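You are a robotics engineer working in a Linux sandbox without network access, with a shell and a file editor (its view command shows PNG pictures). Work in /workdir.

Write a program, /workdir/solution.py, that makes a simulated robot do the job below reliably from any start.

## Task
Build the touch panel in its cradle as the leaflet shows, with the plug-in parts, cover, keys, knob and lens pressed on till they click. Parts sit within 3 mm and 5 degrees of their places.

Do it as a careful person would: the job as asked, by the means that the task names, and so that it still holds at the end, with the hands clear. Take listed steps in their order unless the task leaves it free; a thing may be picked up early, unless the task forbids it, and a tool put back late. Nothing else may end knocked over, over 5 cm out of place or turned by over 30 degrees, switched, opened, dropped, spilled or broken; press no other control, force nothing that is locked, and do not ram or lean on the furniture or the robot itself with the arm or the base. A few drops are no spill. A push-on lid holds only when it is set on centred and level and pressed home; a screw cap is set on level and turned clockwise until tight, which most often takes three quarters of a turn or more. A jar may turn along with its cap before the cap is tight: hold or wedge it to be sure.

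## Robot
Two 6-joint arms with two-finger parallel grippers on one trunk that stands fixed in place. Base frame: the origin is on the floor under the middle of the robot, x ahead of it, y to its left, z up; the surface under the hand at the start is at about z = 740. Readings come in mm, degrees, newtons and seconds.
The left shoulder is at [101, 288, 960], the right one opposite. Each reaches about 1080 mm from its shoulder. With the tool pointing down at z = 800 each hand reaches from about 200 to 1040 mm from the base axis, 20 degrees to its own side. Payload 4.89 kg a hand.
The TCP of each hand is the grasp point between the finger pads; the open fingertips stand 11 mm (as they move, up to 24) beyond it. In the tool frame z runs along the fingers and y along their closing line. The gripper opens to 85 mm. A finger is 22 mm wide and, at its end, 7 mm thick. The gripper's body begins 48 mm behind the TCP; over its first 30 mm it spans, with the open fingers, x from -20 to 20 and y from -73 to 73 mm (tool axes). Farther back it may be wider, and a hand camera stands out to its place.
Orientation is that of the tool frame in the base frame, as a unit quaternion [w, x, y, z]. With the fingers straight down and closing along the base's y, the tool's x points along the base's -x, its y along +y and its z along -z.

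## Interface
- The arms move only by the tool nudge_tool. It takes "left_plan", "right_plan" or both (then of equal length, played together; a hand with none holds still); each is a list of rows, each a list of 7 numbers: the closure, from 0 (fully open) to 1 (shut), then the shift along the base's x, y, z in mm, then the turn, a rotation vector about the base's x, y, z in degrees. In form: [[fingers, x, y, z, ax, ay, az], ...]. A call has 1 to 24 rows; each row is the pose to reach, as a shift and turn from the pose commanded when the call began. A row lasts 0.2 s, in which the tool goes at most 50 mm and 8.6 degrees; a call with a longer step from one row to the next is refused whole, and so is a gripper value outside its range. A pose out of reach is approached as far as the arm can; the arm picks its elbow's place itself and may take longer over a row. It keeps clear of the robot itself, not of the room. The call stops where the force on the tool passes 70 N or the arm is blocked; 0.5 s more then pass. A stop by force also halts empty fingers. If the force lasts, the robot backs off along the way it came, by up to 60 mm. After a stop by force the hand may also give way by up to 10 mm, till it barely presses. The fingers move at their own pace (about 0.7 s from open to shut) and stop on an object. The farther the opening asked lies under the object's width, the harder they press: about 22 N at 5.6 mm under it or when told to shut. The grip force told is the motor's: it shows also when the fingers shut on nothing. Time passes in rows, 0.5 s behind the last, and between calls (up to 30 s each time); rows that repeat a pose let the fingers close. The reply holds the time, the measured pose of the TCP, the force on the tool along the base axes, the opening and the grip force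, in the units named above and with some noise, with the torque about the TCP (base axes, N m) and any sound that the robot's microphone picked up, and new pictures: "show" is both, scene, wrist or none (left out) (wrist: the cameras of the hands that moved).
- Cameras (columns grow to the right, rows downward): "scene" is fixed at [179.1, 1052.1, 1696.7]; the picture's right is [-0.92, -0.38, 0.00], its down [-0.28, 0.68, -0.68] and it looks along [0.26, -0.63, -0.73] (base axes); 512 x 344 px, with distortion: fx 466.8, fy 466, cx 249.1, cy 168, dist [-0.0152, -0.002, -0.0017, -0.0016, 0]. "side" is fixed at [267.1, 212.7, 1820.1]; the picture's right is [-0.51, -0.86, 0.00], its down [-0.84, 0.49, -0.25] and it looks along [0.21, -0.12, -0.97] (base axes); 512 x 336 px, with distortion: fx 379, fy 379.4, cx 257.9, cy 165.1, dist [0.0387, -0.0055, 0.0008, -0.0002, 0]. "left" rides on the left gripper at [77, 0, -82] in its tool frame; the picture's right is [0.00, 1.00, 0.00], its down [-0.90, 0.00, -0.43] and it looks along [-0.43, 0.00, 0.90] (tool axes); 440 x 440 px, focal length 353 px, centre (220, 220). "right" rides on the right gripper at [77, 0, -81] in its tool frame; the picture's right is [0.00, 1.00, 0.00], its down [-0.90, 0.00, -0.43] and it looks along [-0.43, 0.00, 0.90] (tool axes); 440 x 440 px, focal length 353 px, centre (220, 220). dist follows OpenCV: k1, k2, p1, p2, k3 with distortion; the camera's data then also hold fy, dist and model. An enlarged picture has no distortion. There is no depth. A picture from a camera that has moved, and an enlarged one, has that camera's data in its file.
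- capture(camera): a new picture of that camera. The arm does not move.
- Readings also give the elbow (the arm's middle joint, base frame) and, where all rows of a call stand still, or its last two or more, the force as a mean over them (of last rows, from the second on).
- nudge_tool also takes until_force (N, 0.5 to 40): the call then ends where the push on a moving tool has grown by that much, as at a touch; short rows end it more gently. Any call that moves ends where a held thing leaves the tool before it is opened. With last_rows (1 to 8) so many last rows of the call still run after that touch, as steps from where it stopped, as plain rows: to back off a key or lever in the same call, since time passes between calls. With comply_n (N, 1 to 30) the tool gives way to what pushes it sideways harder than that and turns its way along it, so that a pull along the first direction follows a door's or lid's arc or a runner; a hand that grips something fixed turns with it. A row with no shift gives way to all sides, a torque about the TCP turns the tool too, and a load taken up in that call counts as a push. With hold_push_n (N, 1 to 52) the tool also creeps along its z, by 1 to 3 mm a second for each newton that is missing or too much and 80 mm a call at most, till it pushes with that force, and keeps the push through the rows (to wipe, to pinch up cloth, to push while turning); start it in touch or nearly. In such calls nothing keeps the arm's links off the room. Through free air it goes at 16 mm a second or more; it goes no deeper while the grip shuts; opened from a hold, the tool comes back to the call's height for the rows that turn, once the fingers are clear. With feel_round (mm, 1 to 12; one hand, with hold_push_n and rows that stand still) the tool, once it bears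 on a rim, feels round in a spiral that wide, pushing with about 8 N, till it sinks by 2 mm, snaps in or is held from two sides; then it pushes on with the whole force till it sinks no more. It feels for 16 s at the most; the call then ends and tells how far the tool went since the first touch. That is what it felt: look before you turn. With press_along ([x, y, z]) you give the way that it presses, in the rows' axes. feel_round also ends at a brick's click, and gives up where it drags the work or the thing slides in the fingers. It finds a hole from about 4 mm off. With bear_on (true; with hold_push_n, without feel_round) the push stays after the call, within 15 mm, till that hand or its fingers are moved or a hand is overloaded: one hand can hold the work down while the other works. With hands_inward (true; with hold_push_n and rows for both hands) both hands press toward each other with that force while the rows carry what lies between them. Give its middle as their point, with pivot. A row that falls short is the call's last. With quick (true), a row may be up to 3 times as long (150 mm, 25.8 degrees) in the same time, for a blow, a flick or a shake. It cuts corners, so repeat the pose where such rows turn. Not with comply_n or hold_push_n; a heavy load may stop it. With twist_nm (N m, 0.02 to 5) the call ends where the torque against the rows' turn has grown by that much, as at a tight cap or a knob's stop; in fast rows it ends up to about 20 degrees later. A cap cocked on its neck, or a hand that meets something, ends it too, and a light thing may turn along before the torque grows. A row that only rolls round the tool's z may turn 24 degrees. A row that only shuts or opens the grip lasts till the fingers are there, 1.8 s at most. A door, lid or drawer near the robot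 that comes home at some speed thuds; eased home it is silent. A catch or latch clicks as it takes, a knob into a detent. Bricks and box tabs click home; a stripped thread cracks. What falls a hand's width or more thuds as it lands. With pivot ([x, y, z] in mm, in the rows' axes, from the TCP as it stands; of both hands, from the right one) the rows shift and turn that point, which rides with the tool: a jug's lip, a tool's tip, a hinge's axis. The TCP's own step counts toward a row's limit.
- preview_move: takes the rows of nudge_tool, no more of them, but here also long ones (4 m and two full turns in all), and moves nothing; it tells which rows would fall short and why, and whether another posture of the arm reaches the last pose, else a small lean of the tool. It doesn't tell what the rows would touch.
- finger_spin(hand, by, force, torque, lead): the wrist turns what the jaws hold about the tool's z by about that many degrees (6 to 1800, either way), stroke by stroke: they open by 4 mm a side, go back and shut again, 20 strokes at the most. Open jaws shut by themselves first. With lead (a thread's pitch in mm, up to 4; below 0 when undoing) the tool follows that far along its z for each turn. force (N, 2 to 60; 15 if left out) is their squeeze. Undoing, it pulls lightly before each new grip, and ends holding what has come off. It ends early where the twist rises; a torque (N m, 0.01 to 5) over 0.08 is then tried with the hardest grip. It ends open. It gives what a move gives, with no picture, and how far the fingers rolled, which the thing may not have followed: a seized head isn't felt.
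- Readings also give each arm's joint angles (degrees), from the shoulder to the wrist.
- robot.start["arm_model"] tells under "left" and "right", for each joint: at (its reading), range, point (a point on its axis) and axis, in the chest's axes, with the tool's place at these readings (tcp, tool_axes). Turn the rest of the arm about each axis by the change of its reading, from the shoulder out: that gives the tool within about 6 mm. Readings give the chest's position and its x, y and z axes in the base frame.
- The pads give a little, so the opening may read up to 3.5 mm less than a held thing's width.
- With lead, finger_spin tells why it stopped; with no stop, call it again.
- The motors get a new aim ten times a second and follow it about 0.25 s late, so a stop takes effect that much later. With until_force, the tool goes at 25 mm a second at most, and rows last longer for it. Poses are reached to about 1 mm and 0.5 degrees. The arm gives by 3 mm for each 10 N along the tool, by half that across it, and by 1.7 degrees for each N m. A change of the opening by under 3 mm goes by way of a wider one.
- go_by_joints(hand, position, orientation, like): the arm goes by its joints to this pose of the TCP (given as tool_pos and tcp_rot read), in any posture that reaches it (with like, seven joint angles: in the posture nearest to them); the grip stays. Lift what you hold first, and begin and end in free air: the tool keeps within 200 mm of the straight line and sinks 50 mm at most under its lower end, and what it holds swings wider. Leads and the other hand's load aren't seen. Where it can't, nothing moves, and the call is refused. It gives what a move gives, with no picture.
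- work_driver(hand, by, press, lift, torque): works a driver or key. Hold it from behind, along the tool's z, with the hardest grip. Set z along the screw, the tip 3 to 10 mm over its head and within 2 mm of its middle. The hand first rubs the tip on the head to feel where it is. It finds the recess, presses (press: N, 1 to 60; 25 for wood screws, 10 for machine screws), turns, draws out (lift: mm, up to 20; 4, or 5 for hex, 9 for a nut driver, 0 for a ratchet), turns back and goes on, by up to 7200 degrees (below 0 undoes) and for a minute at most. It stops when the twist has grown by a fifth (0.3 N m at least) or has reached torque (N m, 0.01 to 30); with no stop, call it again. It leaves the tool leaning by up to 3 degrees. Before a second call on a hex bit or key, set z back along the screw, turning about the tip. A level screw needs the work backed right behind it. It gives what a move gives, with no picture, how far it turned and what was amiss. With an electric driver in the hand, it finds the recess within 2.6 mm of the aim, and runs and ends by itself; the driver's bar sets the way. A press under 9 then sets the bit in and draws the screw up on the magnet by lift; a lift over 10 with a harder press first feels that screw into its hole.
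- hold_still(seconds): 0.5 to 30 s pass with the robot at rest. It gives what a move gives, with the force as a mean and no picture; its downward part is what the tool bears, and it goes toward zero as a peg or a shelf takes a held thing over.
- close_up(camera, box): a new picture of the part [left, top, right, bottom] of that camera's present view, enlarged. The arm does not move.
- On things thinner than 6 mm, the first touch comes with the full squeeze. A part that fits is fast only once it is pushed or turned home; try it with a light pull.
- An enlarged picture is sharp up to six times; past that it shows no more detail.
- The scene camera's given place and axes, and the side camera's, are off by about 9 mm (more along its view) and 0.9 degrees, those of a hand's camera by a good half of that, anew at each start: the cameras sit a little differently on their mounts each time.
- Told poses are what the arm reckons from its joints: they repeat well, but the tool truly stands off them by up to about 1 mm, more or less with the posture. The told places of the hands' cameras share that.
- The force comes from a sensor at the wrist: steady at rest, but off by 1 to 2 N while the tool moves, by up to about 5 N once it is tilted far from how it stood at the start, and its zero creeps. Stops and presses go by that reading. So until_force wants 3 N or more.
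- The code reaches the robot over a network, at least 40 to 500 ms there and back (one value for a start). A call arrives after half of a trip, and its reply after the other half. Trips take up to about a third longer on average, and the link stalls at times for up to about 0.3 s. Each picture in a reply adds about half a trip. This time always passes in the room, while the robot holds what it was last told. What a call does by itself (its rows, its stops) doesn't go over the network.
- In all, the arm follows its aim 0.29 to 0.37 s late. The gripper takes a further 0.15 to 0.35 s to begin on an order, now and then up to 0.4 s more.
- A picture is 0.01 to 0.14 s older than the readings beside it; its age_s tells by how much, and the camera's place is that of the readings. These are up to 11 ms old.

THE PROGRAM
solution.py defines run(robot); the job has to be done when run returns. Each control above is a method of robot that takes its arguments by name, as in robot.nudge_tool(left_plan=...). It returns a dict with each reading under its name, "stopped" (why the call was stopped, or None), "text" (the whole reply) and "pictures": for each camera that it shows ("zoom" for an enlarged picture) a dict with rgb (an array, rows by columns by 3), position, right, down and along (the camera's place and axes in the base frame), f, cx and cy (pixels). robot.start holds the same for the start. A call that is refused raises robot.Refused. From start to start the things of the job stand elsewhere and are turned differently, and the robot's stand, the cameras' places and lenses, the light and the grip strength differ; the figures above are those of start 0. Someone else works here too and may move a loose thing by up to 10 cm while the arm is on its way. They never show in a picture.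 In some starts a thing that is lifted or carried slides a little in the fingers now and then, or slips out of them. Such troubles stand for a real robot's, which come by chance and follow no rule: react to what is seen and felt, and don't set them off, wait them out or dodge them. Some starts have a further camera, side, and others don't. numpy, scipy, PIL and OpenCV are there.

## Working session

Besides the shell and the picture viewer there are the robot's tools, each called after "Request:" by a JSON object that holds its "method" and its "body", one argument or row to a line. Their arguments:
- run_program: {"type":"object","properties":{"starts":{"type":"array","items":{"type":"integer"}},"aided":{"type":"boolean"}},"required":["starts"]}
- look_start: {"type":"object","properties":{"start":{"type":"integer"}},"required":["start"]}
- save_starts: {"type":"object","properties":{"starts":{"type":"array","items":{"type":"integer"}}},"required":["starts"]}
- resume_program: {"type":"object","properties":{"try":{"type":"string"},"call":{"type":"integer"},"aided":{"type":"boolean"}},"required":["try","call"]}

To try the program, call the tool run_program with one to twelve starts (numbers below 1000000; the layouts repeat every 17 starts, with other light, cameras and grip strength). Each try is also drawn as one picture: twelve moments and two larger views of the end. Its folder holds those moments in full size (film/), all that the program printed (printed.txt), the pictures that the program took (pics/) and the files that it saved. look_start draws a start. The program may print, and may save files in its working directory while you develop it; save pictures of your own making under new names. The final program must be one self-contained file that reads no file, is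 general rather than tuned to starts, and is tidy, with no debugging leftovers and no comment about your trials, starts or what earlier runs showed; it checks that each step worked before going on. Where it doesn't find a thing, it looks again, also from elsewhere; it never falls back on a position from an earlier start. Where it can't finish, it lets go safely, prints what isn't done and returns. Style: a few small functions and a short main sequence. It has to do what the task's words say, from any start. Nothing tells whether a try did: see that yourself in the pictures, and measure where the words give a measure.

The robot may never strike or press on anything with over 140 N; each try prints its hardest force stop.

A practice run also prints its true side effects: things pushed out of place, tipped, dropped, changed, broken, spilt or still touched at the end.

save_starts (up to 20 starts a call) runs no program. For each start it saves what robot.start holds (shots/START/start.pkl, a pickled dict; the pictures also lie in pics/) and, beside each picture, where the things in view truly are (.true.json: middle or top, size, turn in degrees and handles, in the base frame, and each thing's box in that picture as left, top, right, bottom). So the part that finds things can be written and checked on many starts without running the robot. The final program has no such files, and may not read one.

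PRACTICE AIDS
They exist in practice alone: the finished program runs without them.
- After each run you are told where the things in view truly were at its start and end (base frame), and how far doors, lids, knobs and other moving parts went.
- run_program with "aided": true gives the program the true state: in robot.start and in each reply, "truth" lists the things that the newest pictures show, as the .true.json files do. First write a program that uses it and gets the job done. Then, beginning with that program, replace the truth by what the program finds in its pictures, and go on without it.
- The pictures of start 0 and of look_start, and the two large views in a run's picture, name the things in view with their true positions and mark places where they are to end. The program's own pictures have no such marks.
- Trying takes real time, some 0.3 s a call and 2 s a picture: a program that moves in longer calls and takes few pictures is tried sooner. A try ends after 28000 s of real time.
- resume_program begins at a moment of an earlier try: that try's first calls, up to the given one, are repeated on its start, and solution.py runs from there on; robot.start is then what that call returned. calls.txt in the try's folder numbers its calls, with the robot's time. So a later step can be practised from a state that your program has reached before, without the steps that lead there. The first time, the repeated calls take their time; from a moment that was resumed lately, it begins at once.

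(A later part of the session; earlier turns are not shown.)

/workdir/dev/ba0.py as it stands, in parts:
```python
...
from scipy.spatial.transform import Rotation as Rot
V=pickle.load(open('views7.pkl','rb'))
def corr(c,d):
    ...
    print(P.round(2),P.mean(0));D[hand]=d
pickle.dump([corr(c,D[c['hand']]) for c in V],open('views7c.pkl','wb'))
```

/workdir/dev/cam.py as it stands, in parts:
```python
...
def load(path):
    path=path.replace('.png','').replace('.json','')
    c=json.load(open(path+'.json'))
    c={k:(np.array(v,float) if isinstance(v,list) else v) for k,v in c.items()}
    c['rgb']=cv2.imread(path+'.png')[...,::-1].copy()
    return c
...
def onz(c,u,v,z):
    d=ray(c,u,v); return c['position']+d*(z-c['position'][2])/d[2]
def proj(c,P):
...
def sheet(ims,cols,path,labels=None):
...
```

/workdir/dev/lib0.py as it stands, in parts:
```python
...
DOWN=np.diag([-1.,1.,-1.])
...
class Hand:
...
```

View /workdir/view/a.png

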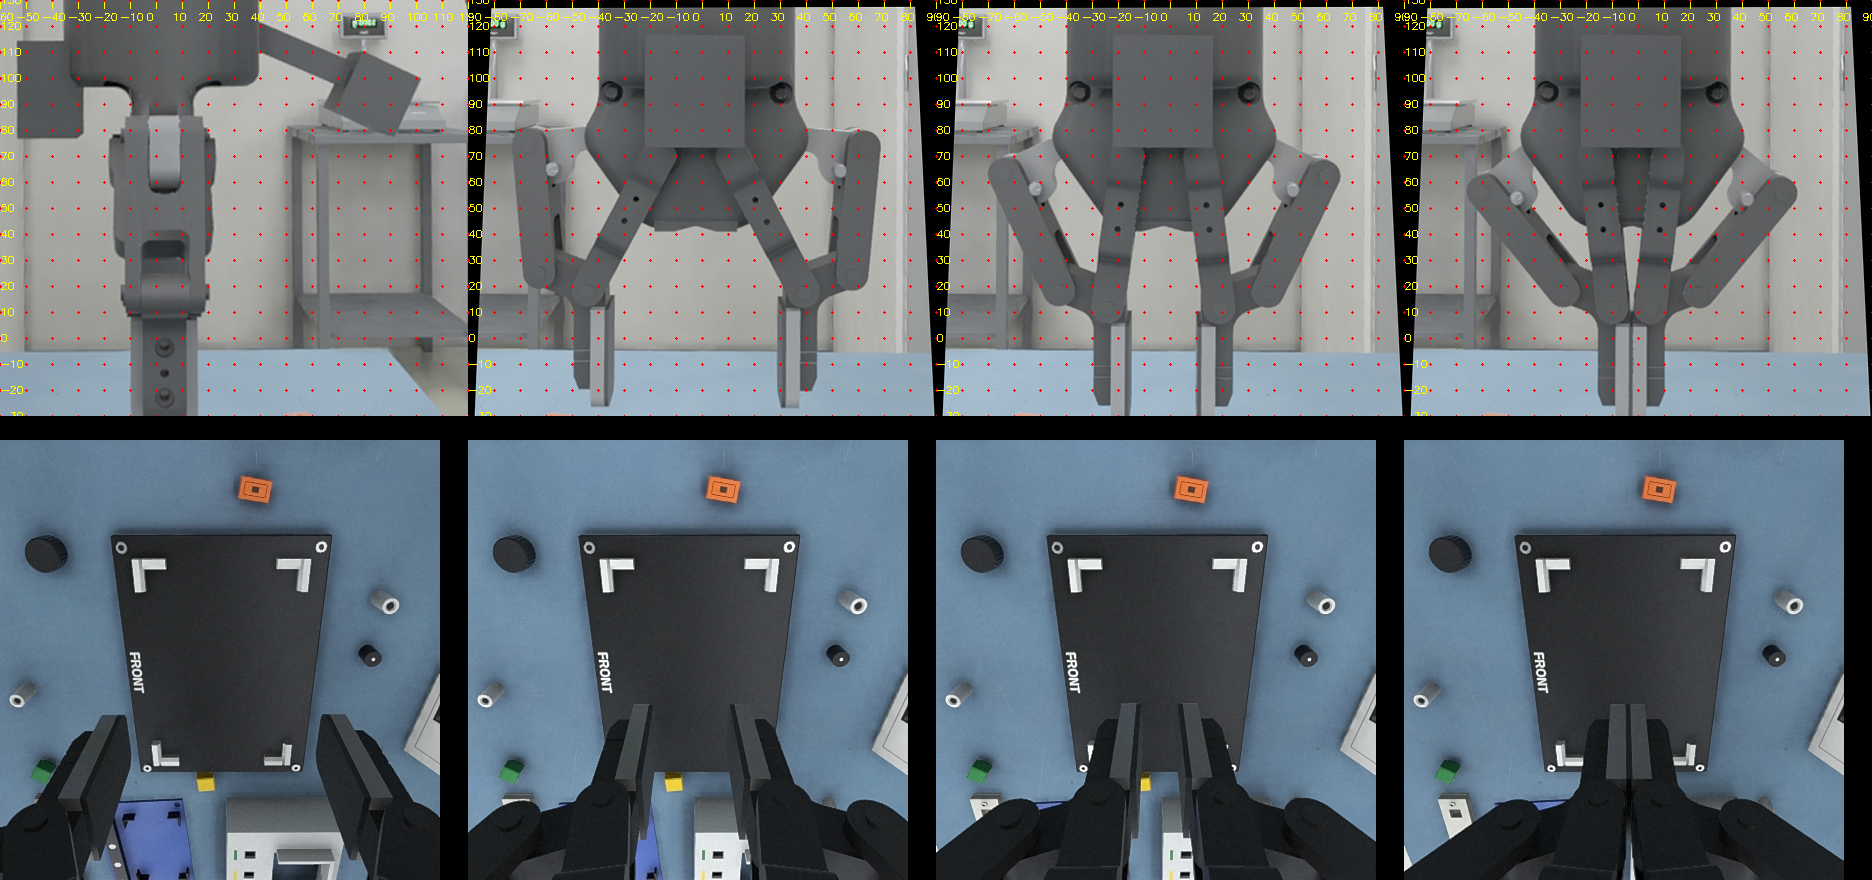

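```bash
mkdir -p /workdir/src && cd /workdir/src && cat > a_geom.py <<'E'
import cv2
import numpy as np
from scipy.spatial.transform import Rotation

# ---------------------------------------------------------------- poses

UP = np.array([0.0, 0.0, 1.0])


def pose(x=0.0, y=0.0, z=0.0, ax=0.0, ay=0.0, az=0.0):
    """A 4x4 pose from a shift (mm) and a rotation vector (degrees)."""
    T = np.eye(4)
    T[:3, :3] = cv2.Rodrigues(np.radians([ax, ay, az]))[0]
    T[:3, 3] = x, y, z
    return T


def inv(T):
    return np.linalg.inv(T)


def apply(T, points):
    return np.asarray(points, float) @ T[:3, :3].T + T[:3, 3]


def norm(v):
    return np.linalg.norm(v, axis=-1)


def unit(v):
    return v / np.maximum(norm(v), 1e-9)[..., None]


def wrap(angle, period=360.0):
    return (angle + period / 2) % period - period / 2


def yaw_of(T):
    return np.degrees(np.arctan2(T[1, 0], T[0, 0]))


def tilt_of(T):
    return np.degrees(np.arccos(np.clip(T[2, 2], -1, 1)))


def step_between(A, B):
    """Shift and turn, in base axes, that lead from pose A to pose B."""
    turn = Rotation.from_matrix(B[:3, :3] @ A[:3, :3].T).as_rotvec(degrees=True)
    return np.r_[B[:3, 3] - A[:3, 3], turn]


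def stepped(T, step):
    """T after a shift and a turn about its own origin, both in base axes."""
    S = pose(*step)
    S[:3, :3] = S[:3, :3] @ T[:3, :3]
    S[:3, 3] += T[:3, 3]
    return S


def raised(T, dz):
    return pose(z=dz) @ T


# ---------------------------------------------------------------- shapes

def outline(size, z, at=(0, 0), inset=0.0):
    """Corners of a rectangle (size is a pair) or a circle (size is a diameter)."""
    if np.isscalar(size):
        a = np.linspace(0, 2 * np.pi, 36, endpoint=False)
        xy = (size / 2 - inset) * np.c_[np.cos(a), np.sin(a)]
    else:
        xy = (np.array(size) / 2 - inset) * np.array([[1, 1], [-1, 1], [-1, -1], [1, -1]])
    return np.c_[xy + at, np.full(len(xy), z)]


def edge_table(*columns):
    """One row for each edge: its two ends and the normals of its two faces."""
    return np.stack(np.broadcast_arrays(*columns), -2).reshape(-1, 4, 3)


def solid(size, profile, at=(0, 0), drawn=True):
    """A convex body as (edges, planes); profile lists heights or (height, inset)."""
    levels = [(p, 0.0) if np.isscalar(p) else p for p in profile]
    V = np.array([outline(size, z, at, inset) for z, inset in levels])
    W = np.roll(V, -1, 1)
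    sides = unit(np.cross((W - V)[:-1], V[1:] - V[:-1]))
    cap = np.broadcast_to(UP, V[:1].shape)
    faces = np.concatenate([-cap, sides, cap])
    edges = np.concatenate([edge_table(V, W, faces[:-1], faces[1:]),
                            edge_table(V[:-1], V[1:], sides, np.roll(sides, 1, 1))])
    planes = np.c_[sides.reshape(-1, 3), -(sides * V[:-1]).sum(-1).ravel()]
    planes = np.vstack([planes, [0, 0, -1, levels[0][0]], [0, 0, 1, -levels[-1][0]]])
    return edges if drawn else edges[:0], planes


def mark(size, z, at=(0, 0)):
    """The rim of a hole or of a print on a face that looks up."""
    V = outline(size, z, at)
    return edge_table(V, np.roll(V, -1, 0), UP, UP), None


def blocked(points, eye, planes):
    """Which of the points a convex body hides from the eye."""
    depth = points @ planes[:, :3].T + planes[:, 3] + 0.03
    rate = (eye - points) @ planes[:, :3].T
    t = -depth / np.where(np.abs(rate) < 1e-9, 1e-9, rate)
    enter = np.where(rate <= -1e-9, t, 0).max(1).clip(0)
    return enter < np.where(rate > -1e-9, t, 1).min(1).clip(max=1)


class Shape:
    """Points along the edges of some solids and marks."""

    def __init__(self, pieces, spacing):
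        edges = np.concatenate([e for e, _ in pieces])
        self.hulls = [planes for _, planes in pieces if planes is not None]
        lengths = norm(edges[:, 1] - edges[:, 0])
        counts = np.ceil(lengths / spacing).astype(int)
        along = np.concatenate([(np.arange(n) + 0.5) / n for n in counts])[:, None]
        a, b, self.face1, self.face2 = np.repeat(edges, counts, 0).transpose(1, 0, 2)
        self.points = a + (b - a) * along
        self.tangents = unit(b - a)
        self.weights = np.repeat(np.sqrt(lengths / counts / spacing), counts)
        bend = (self.face1 * self.face2).sum(1)
        self.sharp = (bend < 0.8) | (bend > 0.99999)

    def visible(self, eye):
        """Indices of the points that show as an edge from eye (in the shape's frame)."""
        rays = eye - self.points
        front1, front2 = (rays * self.face1).sum(1) > 0, (rays * self.face2).sum(1) > 0
        index = np.flatnonzero((front1 != front2) | (front1 & self.sharp))
        for planes in self.hulls:
            index = index[~blocked(self.points[index], eye, planes)]
        return index
E
cd ../dev; cat > dims.py <<'E'
import sys,pickle
exec(open('../src/a_geom.py').read())
from cam import sheet
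V=pickle.load(open('views7.pkl','rb'))
C4=[(a,b) for a in(-1,1) for b in(-1,1)]
def cradle(p): return [solid((p['W'],p['H']),[0,p['t']])]+[s for a,b in C4 for s in (
  solid(p['bo'],[p['t'],p['bz']],(a*p['bx'],b*p['by']),drawn=False),mark(p['bd'],p['bz'],(a*p['bx'],b*p['by'])),
  solid((p['xo']-p['x0'],p['yo']-p['yi']),[p['t'],p['h']],(a*(p['xo']+p['x0'])/2,b*(p['yo']+p['yi'])/2)),
  solid((p['xo']-p['xi'],p['yi']-p['y0']),[p['t'],p['h']],(a*(p['xo']+p['xi'])/2,b*(p['yi']+p['y0'])/2)))]
def shell(p): return [solid((170,110),[p['z0'],p['z1']]),solid((170-2*p['i1'],110-2*p['i1']),[p['z1'],p['z2']])[:1]+(None,),mark((170-2*p['i2'],110-2*p['i2']),p['z3'])]+[s for a,b in C4 for s in (
  solid(p['bd'],[3,p['bz']],(a*p['px'],b*p['py'])),solid(p['pd'],[p['bz'],p['pz'],(p['top'],p['pi'])],(a*p['px'],b*p['py'])))]
def board(p): return [solid((156,96),[0,p['t']]),solid((p['cw'],p['ch']),[p['t'],p['cz']],(p['cx'],p['cy'])),
  mark((p['rw'],p['rh']),p['rz'],(p['rx'],p['ry'])),mark((p['rw'],p['rh']),p['rz'],(p['rx'],p['ry2'])),
  mark((p['tw'],p['th']),p['tz'],(p['tx'],p['ty'])),solid(p['zd'],[p['t'],p['zz']],(p['zx'],p['zy']))]+[mark(p['hd'],p['t'],(a*p['px'],b*p['py'])) for a,b in C4]
def carrier(p): return [solid((156,96),[0,p['t']]),solid((p['sw'],p['sh']),[p['t'],p['sz']],(p['sx'],p['sy']))]+[mark(p['dd'],p['dz'],(p['k0']+p['kp']*k,p['sy'])) for k in range(4)]+[mark(p['hd'],p['t'],(a*p['px'],b*p['py'])) for a,b in C4]+[s for a,b in C4 for s in (
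  solid((p['xo']-p['x0'],p['yo']-p['yi']),[p['t'],p['h']],(p['wx']+a*(p['xo']+p['x0'])/2,p['wy']+b*(p['yo']+p['yi'])/2)),
  solid((p['xo']-p['xi'],p['yi']-p['y0']),[p['t'],p['h']],(p['wx']+a*(p['xo']+p['xi'])/2,p['wy']+b*(p['yi']+p['y0'])/2)))]
def cover(p): return [solid((170,110),[0,p['t']]),mark((p['ww'],p['wh']),p['t'],(p['wx'],p['wy'])),mark(p['ld'],p['t'],(p['lx'],p['ly'])),solid(p['sd'],[p['t']+2,p['sz']],(p['sx'],p['sy'])),
  solid((p['hw'],p['ht']),[p['t'],p['hz']],(p['wx'],p['hy']))]+[solid((p['ht'],p['hy']-p['ht']/2-p['h0']),[p['t'],p['hz']],(p['wx']+a*(p['hw']-p['ht'])/2,(p['hy']-p['ht']/2+p['h0'])/2)) for a in(-1,1)]+[mark((p['kd'],p['kd']),p['t'],(p['k0']+p['kp']*k,p['ky'])) for k in range(4)]+[mark((14,3),p['t'],(p['k0']+p['kp']*k,p['my'])) for k in range(4)]
def pane(p): return [solid((96,54),[0,p['t']]),mark((p['w'],p['h']),p['t'],(p['x'],p['y']))]
def blk(p): return [solid((p['w'],p['h']),[p['z0'],p['t']-p['c'],(p['t'],p['c'])])]
def cyl(p): return [solid(p['d'],[p['z0'],p['t']-p['cz'],(p['t'],p['c'])])]+([mark(p['m'],p['t'])] if 'm' in p else [])
M={'cradle':(cradle,dict(W=210,H=150,t=10,bo=8,bz=12.5,bx=100,by=70,bd=4,xo=94.5,x0=70,yo=64,yi=56,h=17,xi=86,y0=40),(559.2,100.6,740,-90.2)),
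'shell':(shell,dict(z0=3,z1=8,i1=2.8,z2=12.5,i2=5,z3=14,bd=11,bz=9,px=72,py=42,pd=5,pz=38.5,top=43,pi=1.4),(615,361,740,-93)),
'board':(board,dict(t=2,cw=34,ch=23,cz=14,cx=0,cy=0,rw=25,rh=17.5,rz=6,rx=-44.5,ry=20,ry2=-19,tw=33,th=17,tz=6,tx=48,ty=-20,zd=19,zz=6,zx=47,zy=19.5,hd=6.4,px=72,py=42),(474,373,740,83.5)),
'carrier':(carrier,dict(t=2.5,sw=107,sh=14,sz=9,sx=-10,sy=-34,dd=7,dz=9.5,k0=-55,kp=30,hd=6.4,px=72,py=42,xo=51.5,x0=38.5,yo=30.5,yi=27.5,h=12,xi=48.5,y0=17.5,wx=-13,wy=14),(476,-132,740,-87)),
'cover':(cover,dict(t=44,ww=90,wh=48,wx=-12,wy=14,ld=9,lx=63.5,ly=-34,sd=5.5,sz=54,sx=63.5,sy=14,hw=102,ht=4,hz=56,hy=42,h0=-8,kd=10,k0=-55,kp=30,ky=-34,my=-47.5),(620,-135,740,-90.3)),
'glass':(pane,dict(t=3,w=87,h=45,x=0,y=0),(611,-308,748,-1.5)),
'display':(pane,dict(t=7,w=89,h=47,x=0,y=0),(591,505,748,1)),
'relay':(blk,dict(w=20,h=13,z0=.5,t=16,c=.5),(443,530,740,165)),
'terminal':(blk,dict(w=28,h=12,z0=.5,t=16.5,c=.5),(344,272,740,114)),
'green':(blk,dict(w=16,h=16,z0=5,t=16,c=1),(390,-6,740,-31)),
'spacer':(cyl,dict(d=12,z0=.5,t=22,cz=.5,c=.5,m=8),(392,80,740,0)),
'buzzer':(cyl,dict(d=14,z0=.5,t=14.5,cz=.3,c=.3,m=2.6),(681,114,740,0)),
}
def camT(c): T=np.eye(4);T[:3,:3]=Rotation.from_matrix(np.stack([c['right'],c['down'],c['along']],1)).as_matrix();T[:3,3]=c['position'];return T
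def pr(c,T,P): q=apply(T,P);return q[:,:2]/q[:,2:]*c['f']+(c['cx']-.5,c['cy']-.5)
def search(c,uv,n,r):
    if 'im' not in c: c['im']=cv2.GaussianBlur(np.sqrt(c['rgb'].astype(np.float32)*255),(0,0),.8)
    s=np.arange(-r-1,r+1.01,.5);t=n[:,::-1]*(1,-1);prof=0
    for k in(-1.5,0,1.5):
        q=(uv[:,None]+s[None,:,None]*n[:,None]+k*t[:,None]).astype(np.float32);prof=prof+cv2.remap(c['im'],q[...,0],q[...,1],cv2.INTER_CUBIC,borderMode=cv2.BORDER_REPLICATE)/3
    g=norm(prof[:,2:]-prof[:,:-2]);s=s[2:-2];a,b,d=g[:,:-2],g[:,1:-1],g[:,2:]
    sc=((b>=a)&(b>d)&(b>2))*np.sqrt(b)*np.exp(-(s/r)**2*1.5);k=sc.argmax(1);i=np.arange(len(k))
    off=s[k]+.25*(a[i,k]-d[i,k])/np.minimum(a[i,k]-2*b[i,k]+d[i,k],-1e-6)
    return off,(sc.max(1)>0)&(uv.min(1)>4)&(uv.max(1)<435)
X={}
for h,d in(('left',[-1.16,1.18,1.2,0.06,-0.04,0.36]),('right',[-2.84,3.07,-1,-0.31,0.13,0.06])):
    for i in range(6): X[h,i]=d[i]
for n,(f,p,q) in M.items():
    for k,v in p.items(): X[n,k]=v
    for h in('left','right'):
        if any(c['name'].split('_')[0]==n and c['hand']==h for c in V):
            for i in range(4): X[n,h,i]=q[i]
X0=dict(X);keys=list(X)
def edges(n,X): return M[n][0]({k:X[n,k] for k in M[n][1]})
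def rel(c,n,X): h=c['hand'];q=[X[n,h,i] for i in range(4)];return inv(c['T']@pose(*[X[h,i] for i in range(6)]))@pose(*q[:3],0,0,q[3])
for c in V:c['T']=camT(c)
for it,(rmm,sd) in enumerate([(3,.01),(2,.01),(2,.05),(1.5,.3),(1.2,1),(1,1),(.8,1),(.7,2),(.6,2),(.6,2)]):
    A=np.zeros((len(keys),)*2);B=np.zeros(len(keys));ims=[];st={}
    for n in M:
        pcs=edges(n,X);sp=3 if len(pcs)>2 or n in('glass','display') else 1;S=Shape(pcs,sp);E=np.concatenate([e for e,_ in pcs])
        cnt=np.ceil(norm(E[:,1]-E[:,0])/sp).astype(int);al=np.concatenate([(np.arange(k)+.5)/k for k in cnt])[:,None]
        def pts(X): E=np.repeat(np.concatenate([e for e,_ in edges(n,X)]),cnt,0);return E[:,0]+(E[:,1]-E[:,0])*al
        dP={k:pts({**X,(n,k):X[n,k]+.01}) for k in M[n][1]}
        for c in V:
            if c['name'].split('_')[0]!=n: continue
            T=rel(c,n,X);i=S.visible(inv(T)[:3,3]);uv=pr(c,T,S.points[i]);t=unit(pr(c,T,S.points[i]+S.tangents[i]*.1)-uv);nn=t[:,::-1]*(1,-1)
            ppm=c['f']/T[2,3];r=max(2,round(rmm*ppm));off,ok=search(c,uv,nn,r);i,uv,nn,off=i[ok],uv[ok],nn[ok],off[ok]
            ks=[(c['hand'],j) for j in range(6)]+[(n,c['hand'],j) for j in range(4)]
            J=[((pr(c,rel(c,n,{**X,k:X[k]+.01}),S.points[i])-uv)*nn).sum(1)*100 for k in ks]+[((pr(c,T,dP[k][i])-uv)*nn).sum(1)*100 for k in dP]
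            ks+=[(n,k) for k in dP];J=np.array(J).T/ppm;e=off/ppm;w=S.weights[i]/(1+(e/(rmm/3))**2)/.5**2
            ix=[keys.index(k) for k in ks];A[np.ix_(ix,ix)]+=J.T@(J*w[:,None]);B[ix]+=J.T@(w*e);st.setdefault(n,[]).append(np.median(abs(e)))
            im=c['rgb'].copy()
            for u,v in uv: im[int(round(v)),int(round(u))]=(255,0,0)
            c['ov']=im[::-1,::-1]
    for j,k in enumerate(keys):
        s=sd if len(k)==2 and k[0] in M else (.3 if len(k)==3 and k[2]==2 else 5)
        if len(k)==3 and k[2]==2 and k[0] in('relay','terminal','green','spacer','buzzer'): s=.03
        A[j,j]+=1/s**2;B[j]+=(X0[k]-X[k])/s**2
    for k,d in zip(keys,np.linalg.solve(A,B)): X[k]+=d
print({n:round(float(np.mean(v)),2) for n,v in st.items()})
for h in('left','right'): print(h,np.round([X[h,i] for i in range(6)],2))
for n in M:
    print(n,[np.round([X[n,h,i] for i in range(4)],2).tolist() for h in('left','right') if (n,h,0) in X],' '.join(f'{k}={X[n,k]:.2f}' for k in M[n][1]))
pickle.dump(X,open('X7.pkl','wb'))
for c in V:
    T=c['T']@pose(*[X[c['hand'],i] for i in range(6)]);c['right'],c['down'],c['along'],c['position']=T[:3].T;c.pop('im',0)
pickle.dump(V,open('views7c.pkl','wb'))
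sheet([V[i]['ov'] for i in(7,10,14,22,50,56,39,37)],4,'../view/a.png')
E
time python3 dims.py
```

```text
{'cradle': 0.34, 'shell': 0.15, 'board': 0.11, 'carrier': 0.14, 'cover': 0.15, 'glass': 0.2, 'display': 0.04, 'relay': 0.04, 'terminal': 0.09, 'green': 0.04, 'spacer': 0.05, 'buzzer': 0.08}
left [-0.07  0.74  3.28  0.02 -0.24  0.41]
right [-2.72  2.88 -0.68 -0.33  0.13 -0.18]
cradle [[559.53, 100.62, 739.91, -90.22], [559.17, 100.7, 740.1, -90.2]] W=209.15 H=152.33 t=10.40 bo=8.00 bz=11.73 bx=99.82 by=70.23 bd=3.39 xo=93.90 x0=69.89 yo=62.99 yi=55.69 h=15.92 xi=85.88 y0=39.36
shell [[614.13, 361.94, 740.01, -93.16]] z0=3.41 z1=7.67 i1=3.33 z2=11.67 i2=5.66 z3=14.02 bd=10.91 bz=9.78 px=71.93 py=41.96 pd=4.83 pz=39.09 top=42.95 pi=1.41
board [[473.08, 373.96, 740.12, 83.26]] t=1.18 cw=33.54 ch=23.39 cz=12.83 cx=-0.06 cy=0.00 rw=23.98 rh=16.71 rz=5.71 rx=-43.53 ry=19.41 ry2=-18.58 tw=32.82 th=15.86 tz=6.19 tx=47.11 ty=-19.46 zd=19.23 zz=5.35 zx=45.94 zy=19.01 hd=6.27 px=71.97 py=41.99
carrier [[475.42, -131.82, 740.02, -86.76]] t=2.41 sw=105.81 sh=13.69 sz=10.28 sx=-9.04 sy=-33.03 dd=7.42 dz=11.02 k0=-54.09 kp=30.04 hd=6.22 px=72.06 py=42.03 xo=50.96 x0=38.62 yo=29.89 yi=27.50 h=11.20 xi=48.64 y0=17.51 wx=-12.09 wy=14.08
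cover [[619.17, -134.97, 739.36, -90.24]] t=42.65 ww=89.76 wh=48.42 wx=-12.26 wy=14.37 ld=8.98 lx=63.96 ly=-33.06 sd=5.81 sz=53.85 sx=63.86 sy=14.14 hw=101.96 ht=3.84 hz=55.37 hy=42.05 h0=-7.87 kd=9.99 k0=-54.19 kp=30.05 ky=-33.04 my=-47.02
glass [[610.81, -307.98, 747.83, -1.58]] t=2.73 w=86.21 h=44.01 x=-0.02 y=-0.06
display [[590.34, 506.0, 748.9, 1.13]] t=6.50 w=89.71 h=47.75 x=-0.03 y=-0.00
relay [[442.58, 530.76, 740.0, 164.31]] w=20.00 h=13.04 z0=0.97 t=16.22 c=0.36
terminal [[342.85, 273.2, 740.0, 113.81]] w=28.01 h=12.03 z0=0.65 t=17.25 c=0.28
green [[389.02, -4.31, 740.0, -31.39]] w=16.01 h=16.01 z0=5.14 t=16.17 c=1.00
spacer [[391.21, 81.73, 740.0, 0.22]] d=12.08 z0=0.63 t=21.89 cz=0.11 c=0.00 m=7.75
buzzer [[680.39, 115.21, 740.0, 1.04]] d=13.94 z0=0.52 t=14.42 cz=0.44 c=-0.05 m=2.63
real	0m11.243s
user	0m10.834s
sys	0m0.452s
```

View /workdir/view/a.png

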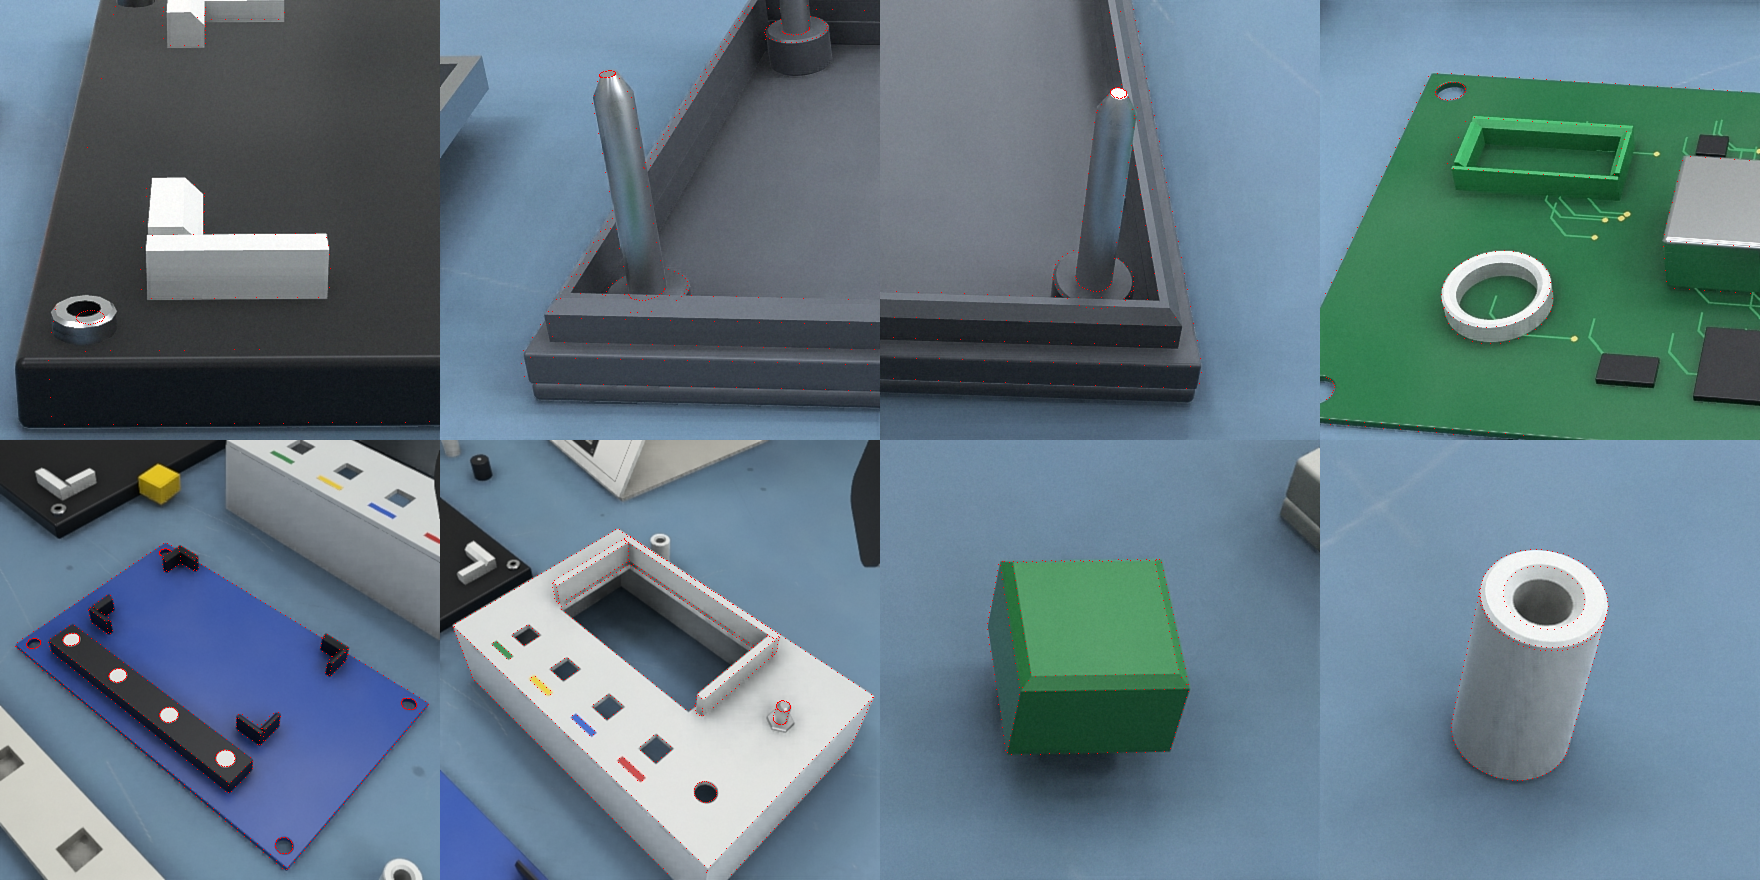

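```bash
cd /workdir/dev && python3 - <<'E'
s=open('dims.py').read()
s=s.replace("dict(W=210,H=150,t=10,bo=8,bz=12.5,bx=100,by=70,bd=4,xo=94.5,x0=70,yo=64,yi=56,h=17,xi=86,y0=40)","dict(W=214,H=154,t=10,bo=8,bz=13,bx=101,by=71,bd=4.3,xo=93.7,x0=69.7,yo=63.7,yi=55.7,h=18,xi=85.7,y0=39.7,h0=15,c=3)")
s=s.replace("""  solid((p['xo']-p['x0'],p['yo']-p['yi']),[p['t'],p['h']],(a*(p['xo']+p['x0'])/2,b*(p['yo']+p['yi'])/2)),
  solid((p['xo']-p['xi'],p['yi']-p['y0']),[p['t'],p['h']],(a*(p['xo']+p['xi'])/2,b*(p['yi']+p['y0'])/2)))]
def shell""","""  solid((p['xo']-p['x0'],p['yo']-p['yi']),[p['t'],p['h0'],(p['h'],p['c']*(SQ*(0,b)<0))],(a*(p['xo']+p['x0'])/2,b*(p['yo']+p['yi'])/2)),
  solid((p['xo']-p['xi'],p['yi']-p['y0']),[p['t'],p['h0'],(p['h'],p['c']*(SQ*(a,0)<0))],(a*(p['xo']+p['xi'])/2,b*(p['yi']+p['y0'])/2)))]
SQ=np.array([[1, 1], [-1, 1], [-1, -1], [1, -1]])
def shell""")
s=s.replace("""  mark((p['rw'],p['rh']),p['rz'],(p['rx'],p['ry'])),mark((p['rw'],p['rh']),p['rz'],(p['rx'],p['ry2'])),
  mark((p['tw'],p['th']),p['tz'],(p['tx'],p['ty'])),""","""  solid((p['rw'],p['rh']),[p['t'],p['rz']],(p['rx'],p['ry'])),solid((p['rw'],p['rh']),[p['t'],p['rz']],(p['rx'],p['ry2'])),
  solid((p['tw'],p['th']),[p['t'],p['tz']],(p['tx'],p['ty'])),""")
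s=s.replace("dict(t=2,cw=34,ch=23,cz=14,cx=0,cy=0,rw=25,rh=17.5,rz=6,rx=-44.5,ry=20,ry2=-19,tw=33,th=17,tz=6,tx=48,ty=-20,zd=19,zz=6,zx=47,zy=19.5","dict(t=1.6,cw=34,ch=24,cz=13.6,cx=0,cy=0,rw=24.6,rh=17.6,rz=6.6,rx=-44,ry=19,ry2=-19,tw=32.6,th=16.6,tz=6.6,tx=46,ty=-19,zd=19,zz=5.6,zx=46,zy=19")
s=s.replace("'buzzer':(cyl","'knob':(cyl,dict(d=24,z0=.3,t=16,cz=1,c=1),(435,200,740,0)),\n'lens':(cyl,dict(d=14,z0=4,t=16,cz=2,c=1.5),(360,224,740,0)),\n'buzzer':(cyl")
s=s.replace("'spacer','buzzer')","'spacer','buzzer','knob','lens')").replace("(7,10,14,22,50,56,39,37)","(7,33,35,18)").replace("[(3,.01),","[(4,.01),(3,.01),(3,.01),")
open('dims.py','w').write(s)
E
python3 dims.py
```

```text
{'cradle': 0.22, 'shell': 0.16, 'board': 0.11, 'carrier': 0.15, 'cover': 0.15, 'glass': 0.22, 'display': 0.06, 'relay': 0.03, 'terminal': 0.09, 'green': 0.05, 'spacer': 0.04, 'knob': 0.05, 'lens': 0.05, 'buzzer': 0.09}
left [ 0.02  0.47  3.05 -0.04 -0.26  0.41]
right [-2.91  2.71 -0.24 -0.37  0.17 -0.18]
cradle [[559.53, 101.28, 740.53, -90.21], [559.2, 100.14, 739.73, -90.21]] W=214.99 H=155.05 t=9.37 bo=8.00 bz=12.47 bx=100.74 by=70.97 bd=5.30 xo=92.71 x0=69.46 yo=62.74 yi=55.44 h=16.69 xi=85.43 y0=39.32 h0=13.83 c=2.45
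shell [[614.11, 361.99, 740.0, -93.17]] z0=2.28 z1=7.72 i1=3.19 z2=11.81 i2=5.61 z3=14.08 bd=10.90 bz=9.85 px=72.01 py=41.98 pd=4.81 pz=39.20 top=43.00 pi=1.41
board [[473.04, 373.94, 740.08, 83.26]] t=1.36 cw=33.57 ch=23.41 cz=12.94 cx=-0.07 cy=-0.03 rw=23.82 rh=16.63 rz=5.71 rx=-43.71 ry=19.38 ry2=-18.71 tw=32.66 th=16.63 tz=6.74 tx=46.03 ty=-19.08 zd=19.25 zz=5.40 zx=45.95 zy=18.99 hd=6.28 px=72.11 py=42.07
carrier [[475.44, -131.75, 740.04, -86.75]] t=2.34 sw=105.68 sh=13.67 sz=10.24 sx=-8.98 sy=-33.01 dd=7.41 dz=10.98 k0=-53.97 kp=30.00 hd=6.22 px=71.98 py=41.98 xo=50.89 x0=38.57 yo=29.84 yi=27.47 h=11.16 xi=48.60 y0=17.48 wx=-12.02 wy=14.03
cover [[619.18, -134.88, 739.5, -90.23]] t=42.45 ww=89.66 wh=48.36 wx=-12.16 wy=14.36 ld=8.94 lx=63.95 ly=-33.03 sd=5.83 sz=53.72 sx=63.89 sy=14.10 hw=101.84 ht=3.83 hz=55.19 hy=41.99 h0=-7.86 kd=9.97 k0=-54.07 kp=30.02 ky=-33.00 my=-46.96
glass [[610.86, -307.96, 747.84, -1.58]] t=2.70 w=86.10 h=43.95 x=-0.07 y=-0.07
display [[590.3, 505.98, 748.8, 1.13]] t=6.55 w=89.82 h=47.82 x=-0.01 y=-0.00
relay [[442.56, 530.74, 740.0, 164.29]] w=20.03 h=13.06 z0=0.91 t=16.18 c=0.36
terminal [[342.82, 273.17, 740.0, 113.81]] w=28.05 h=12.06 z0=0.57 t=17.20 c=0.29
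green [[389.0, -4.33, 740.0, -31.36]] w=16.03 h=16.04 z0=5.06 t=16.10 c=1.01
spacer [[391.19, 81.71, 740.0, -0.34]] d=12.10 z0=0.53 t=21.82 cz=0.50 c=0.00 m=7.76
knob [[433.79, 196.54, 740.0, 0.76]] d=24.45 z0=1.06 t=16.49 cz=1.78 c=1.12
lens [[358.15, 221.83, 740.0, -0.09]] d=15.03 z0=4.85 t=16.98 cz=2.99 c=1.48
buzzer [[680.4, 115.21, 740.0, 1.13]] d=13.96 z0=0.49 t=14.40 cz=0.46 c=-0.05 m=2.63
```

View /workdir/view/a.png

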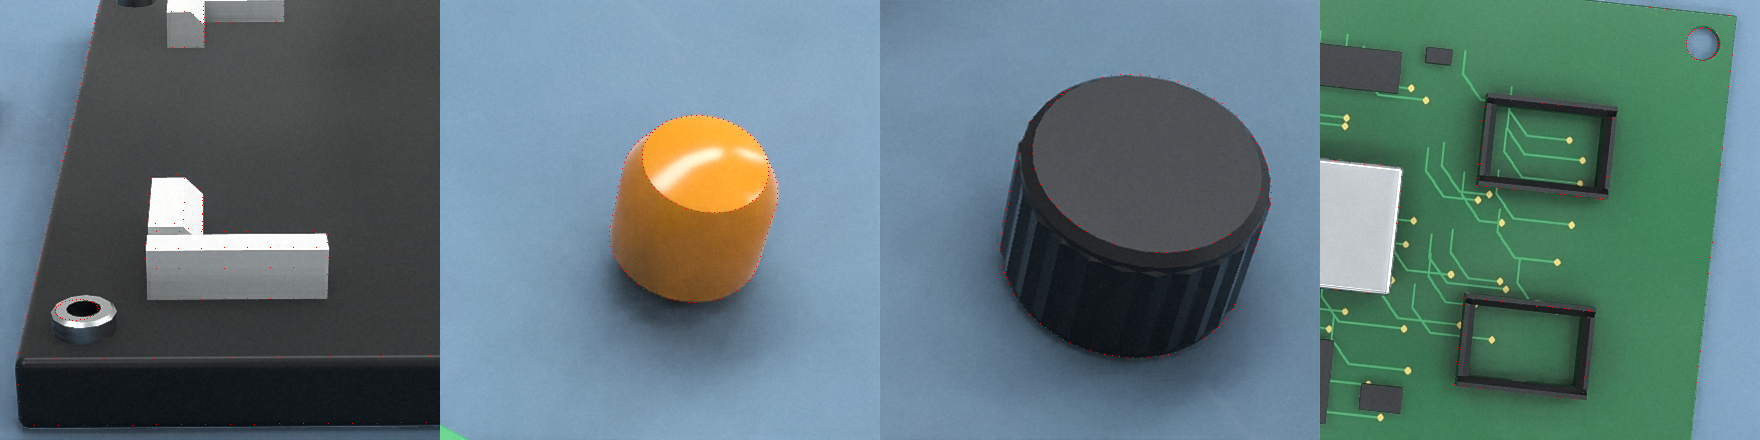

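```bash
cd /workdir && cat dev/lib0.py > solution.py; cat >> solution.py <<'E'
def run(robot):
    L=Hand(robot,'left');R=Hand(robot,'right')
    def go(H,x,y,z=1060):
        r=H.go((x,y,z),DOWN,hold=1)
        if np.linalg.norm(H.p-H.cp)>2: print('SHORT',x,y,H.p,r['text'].split('\n')[-1]);H.cp=H.p.copy();H.cR=H.R.copy()
    go(R,590,-450)
    for x,y in ((590,670),(590,390),(590,110),(330,110),(330,390),(330,670)):
        go(L,x,y);L.cap()
    for x,y in ((590,-450),(590,-170),(330,-170),(330,-450)):
        go(R,x,y);R.cap()
E
```

```text
(no output)
```

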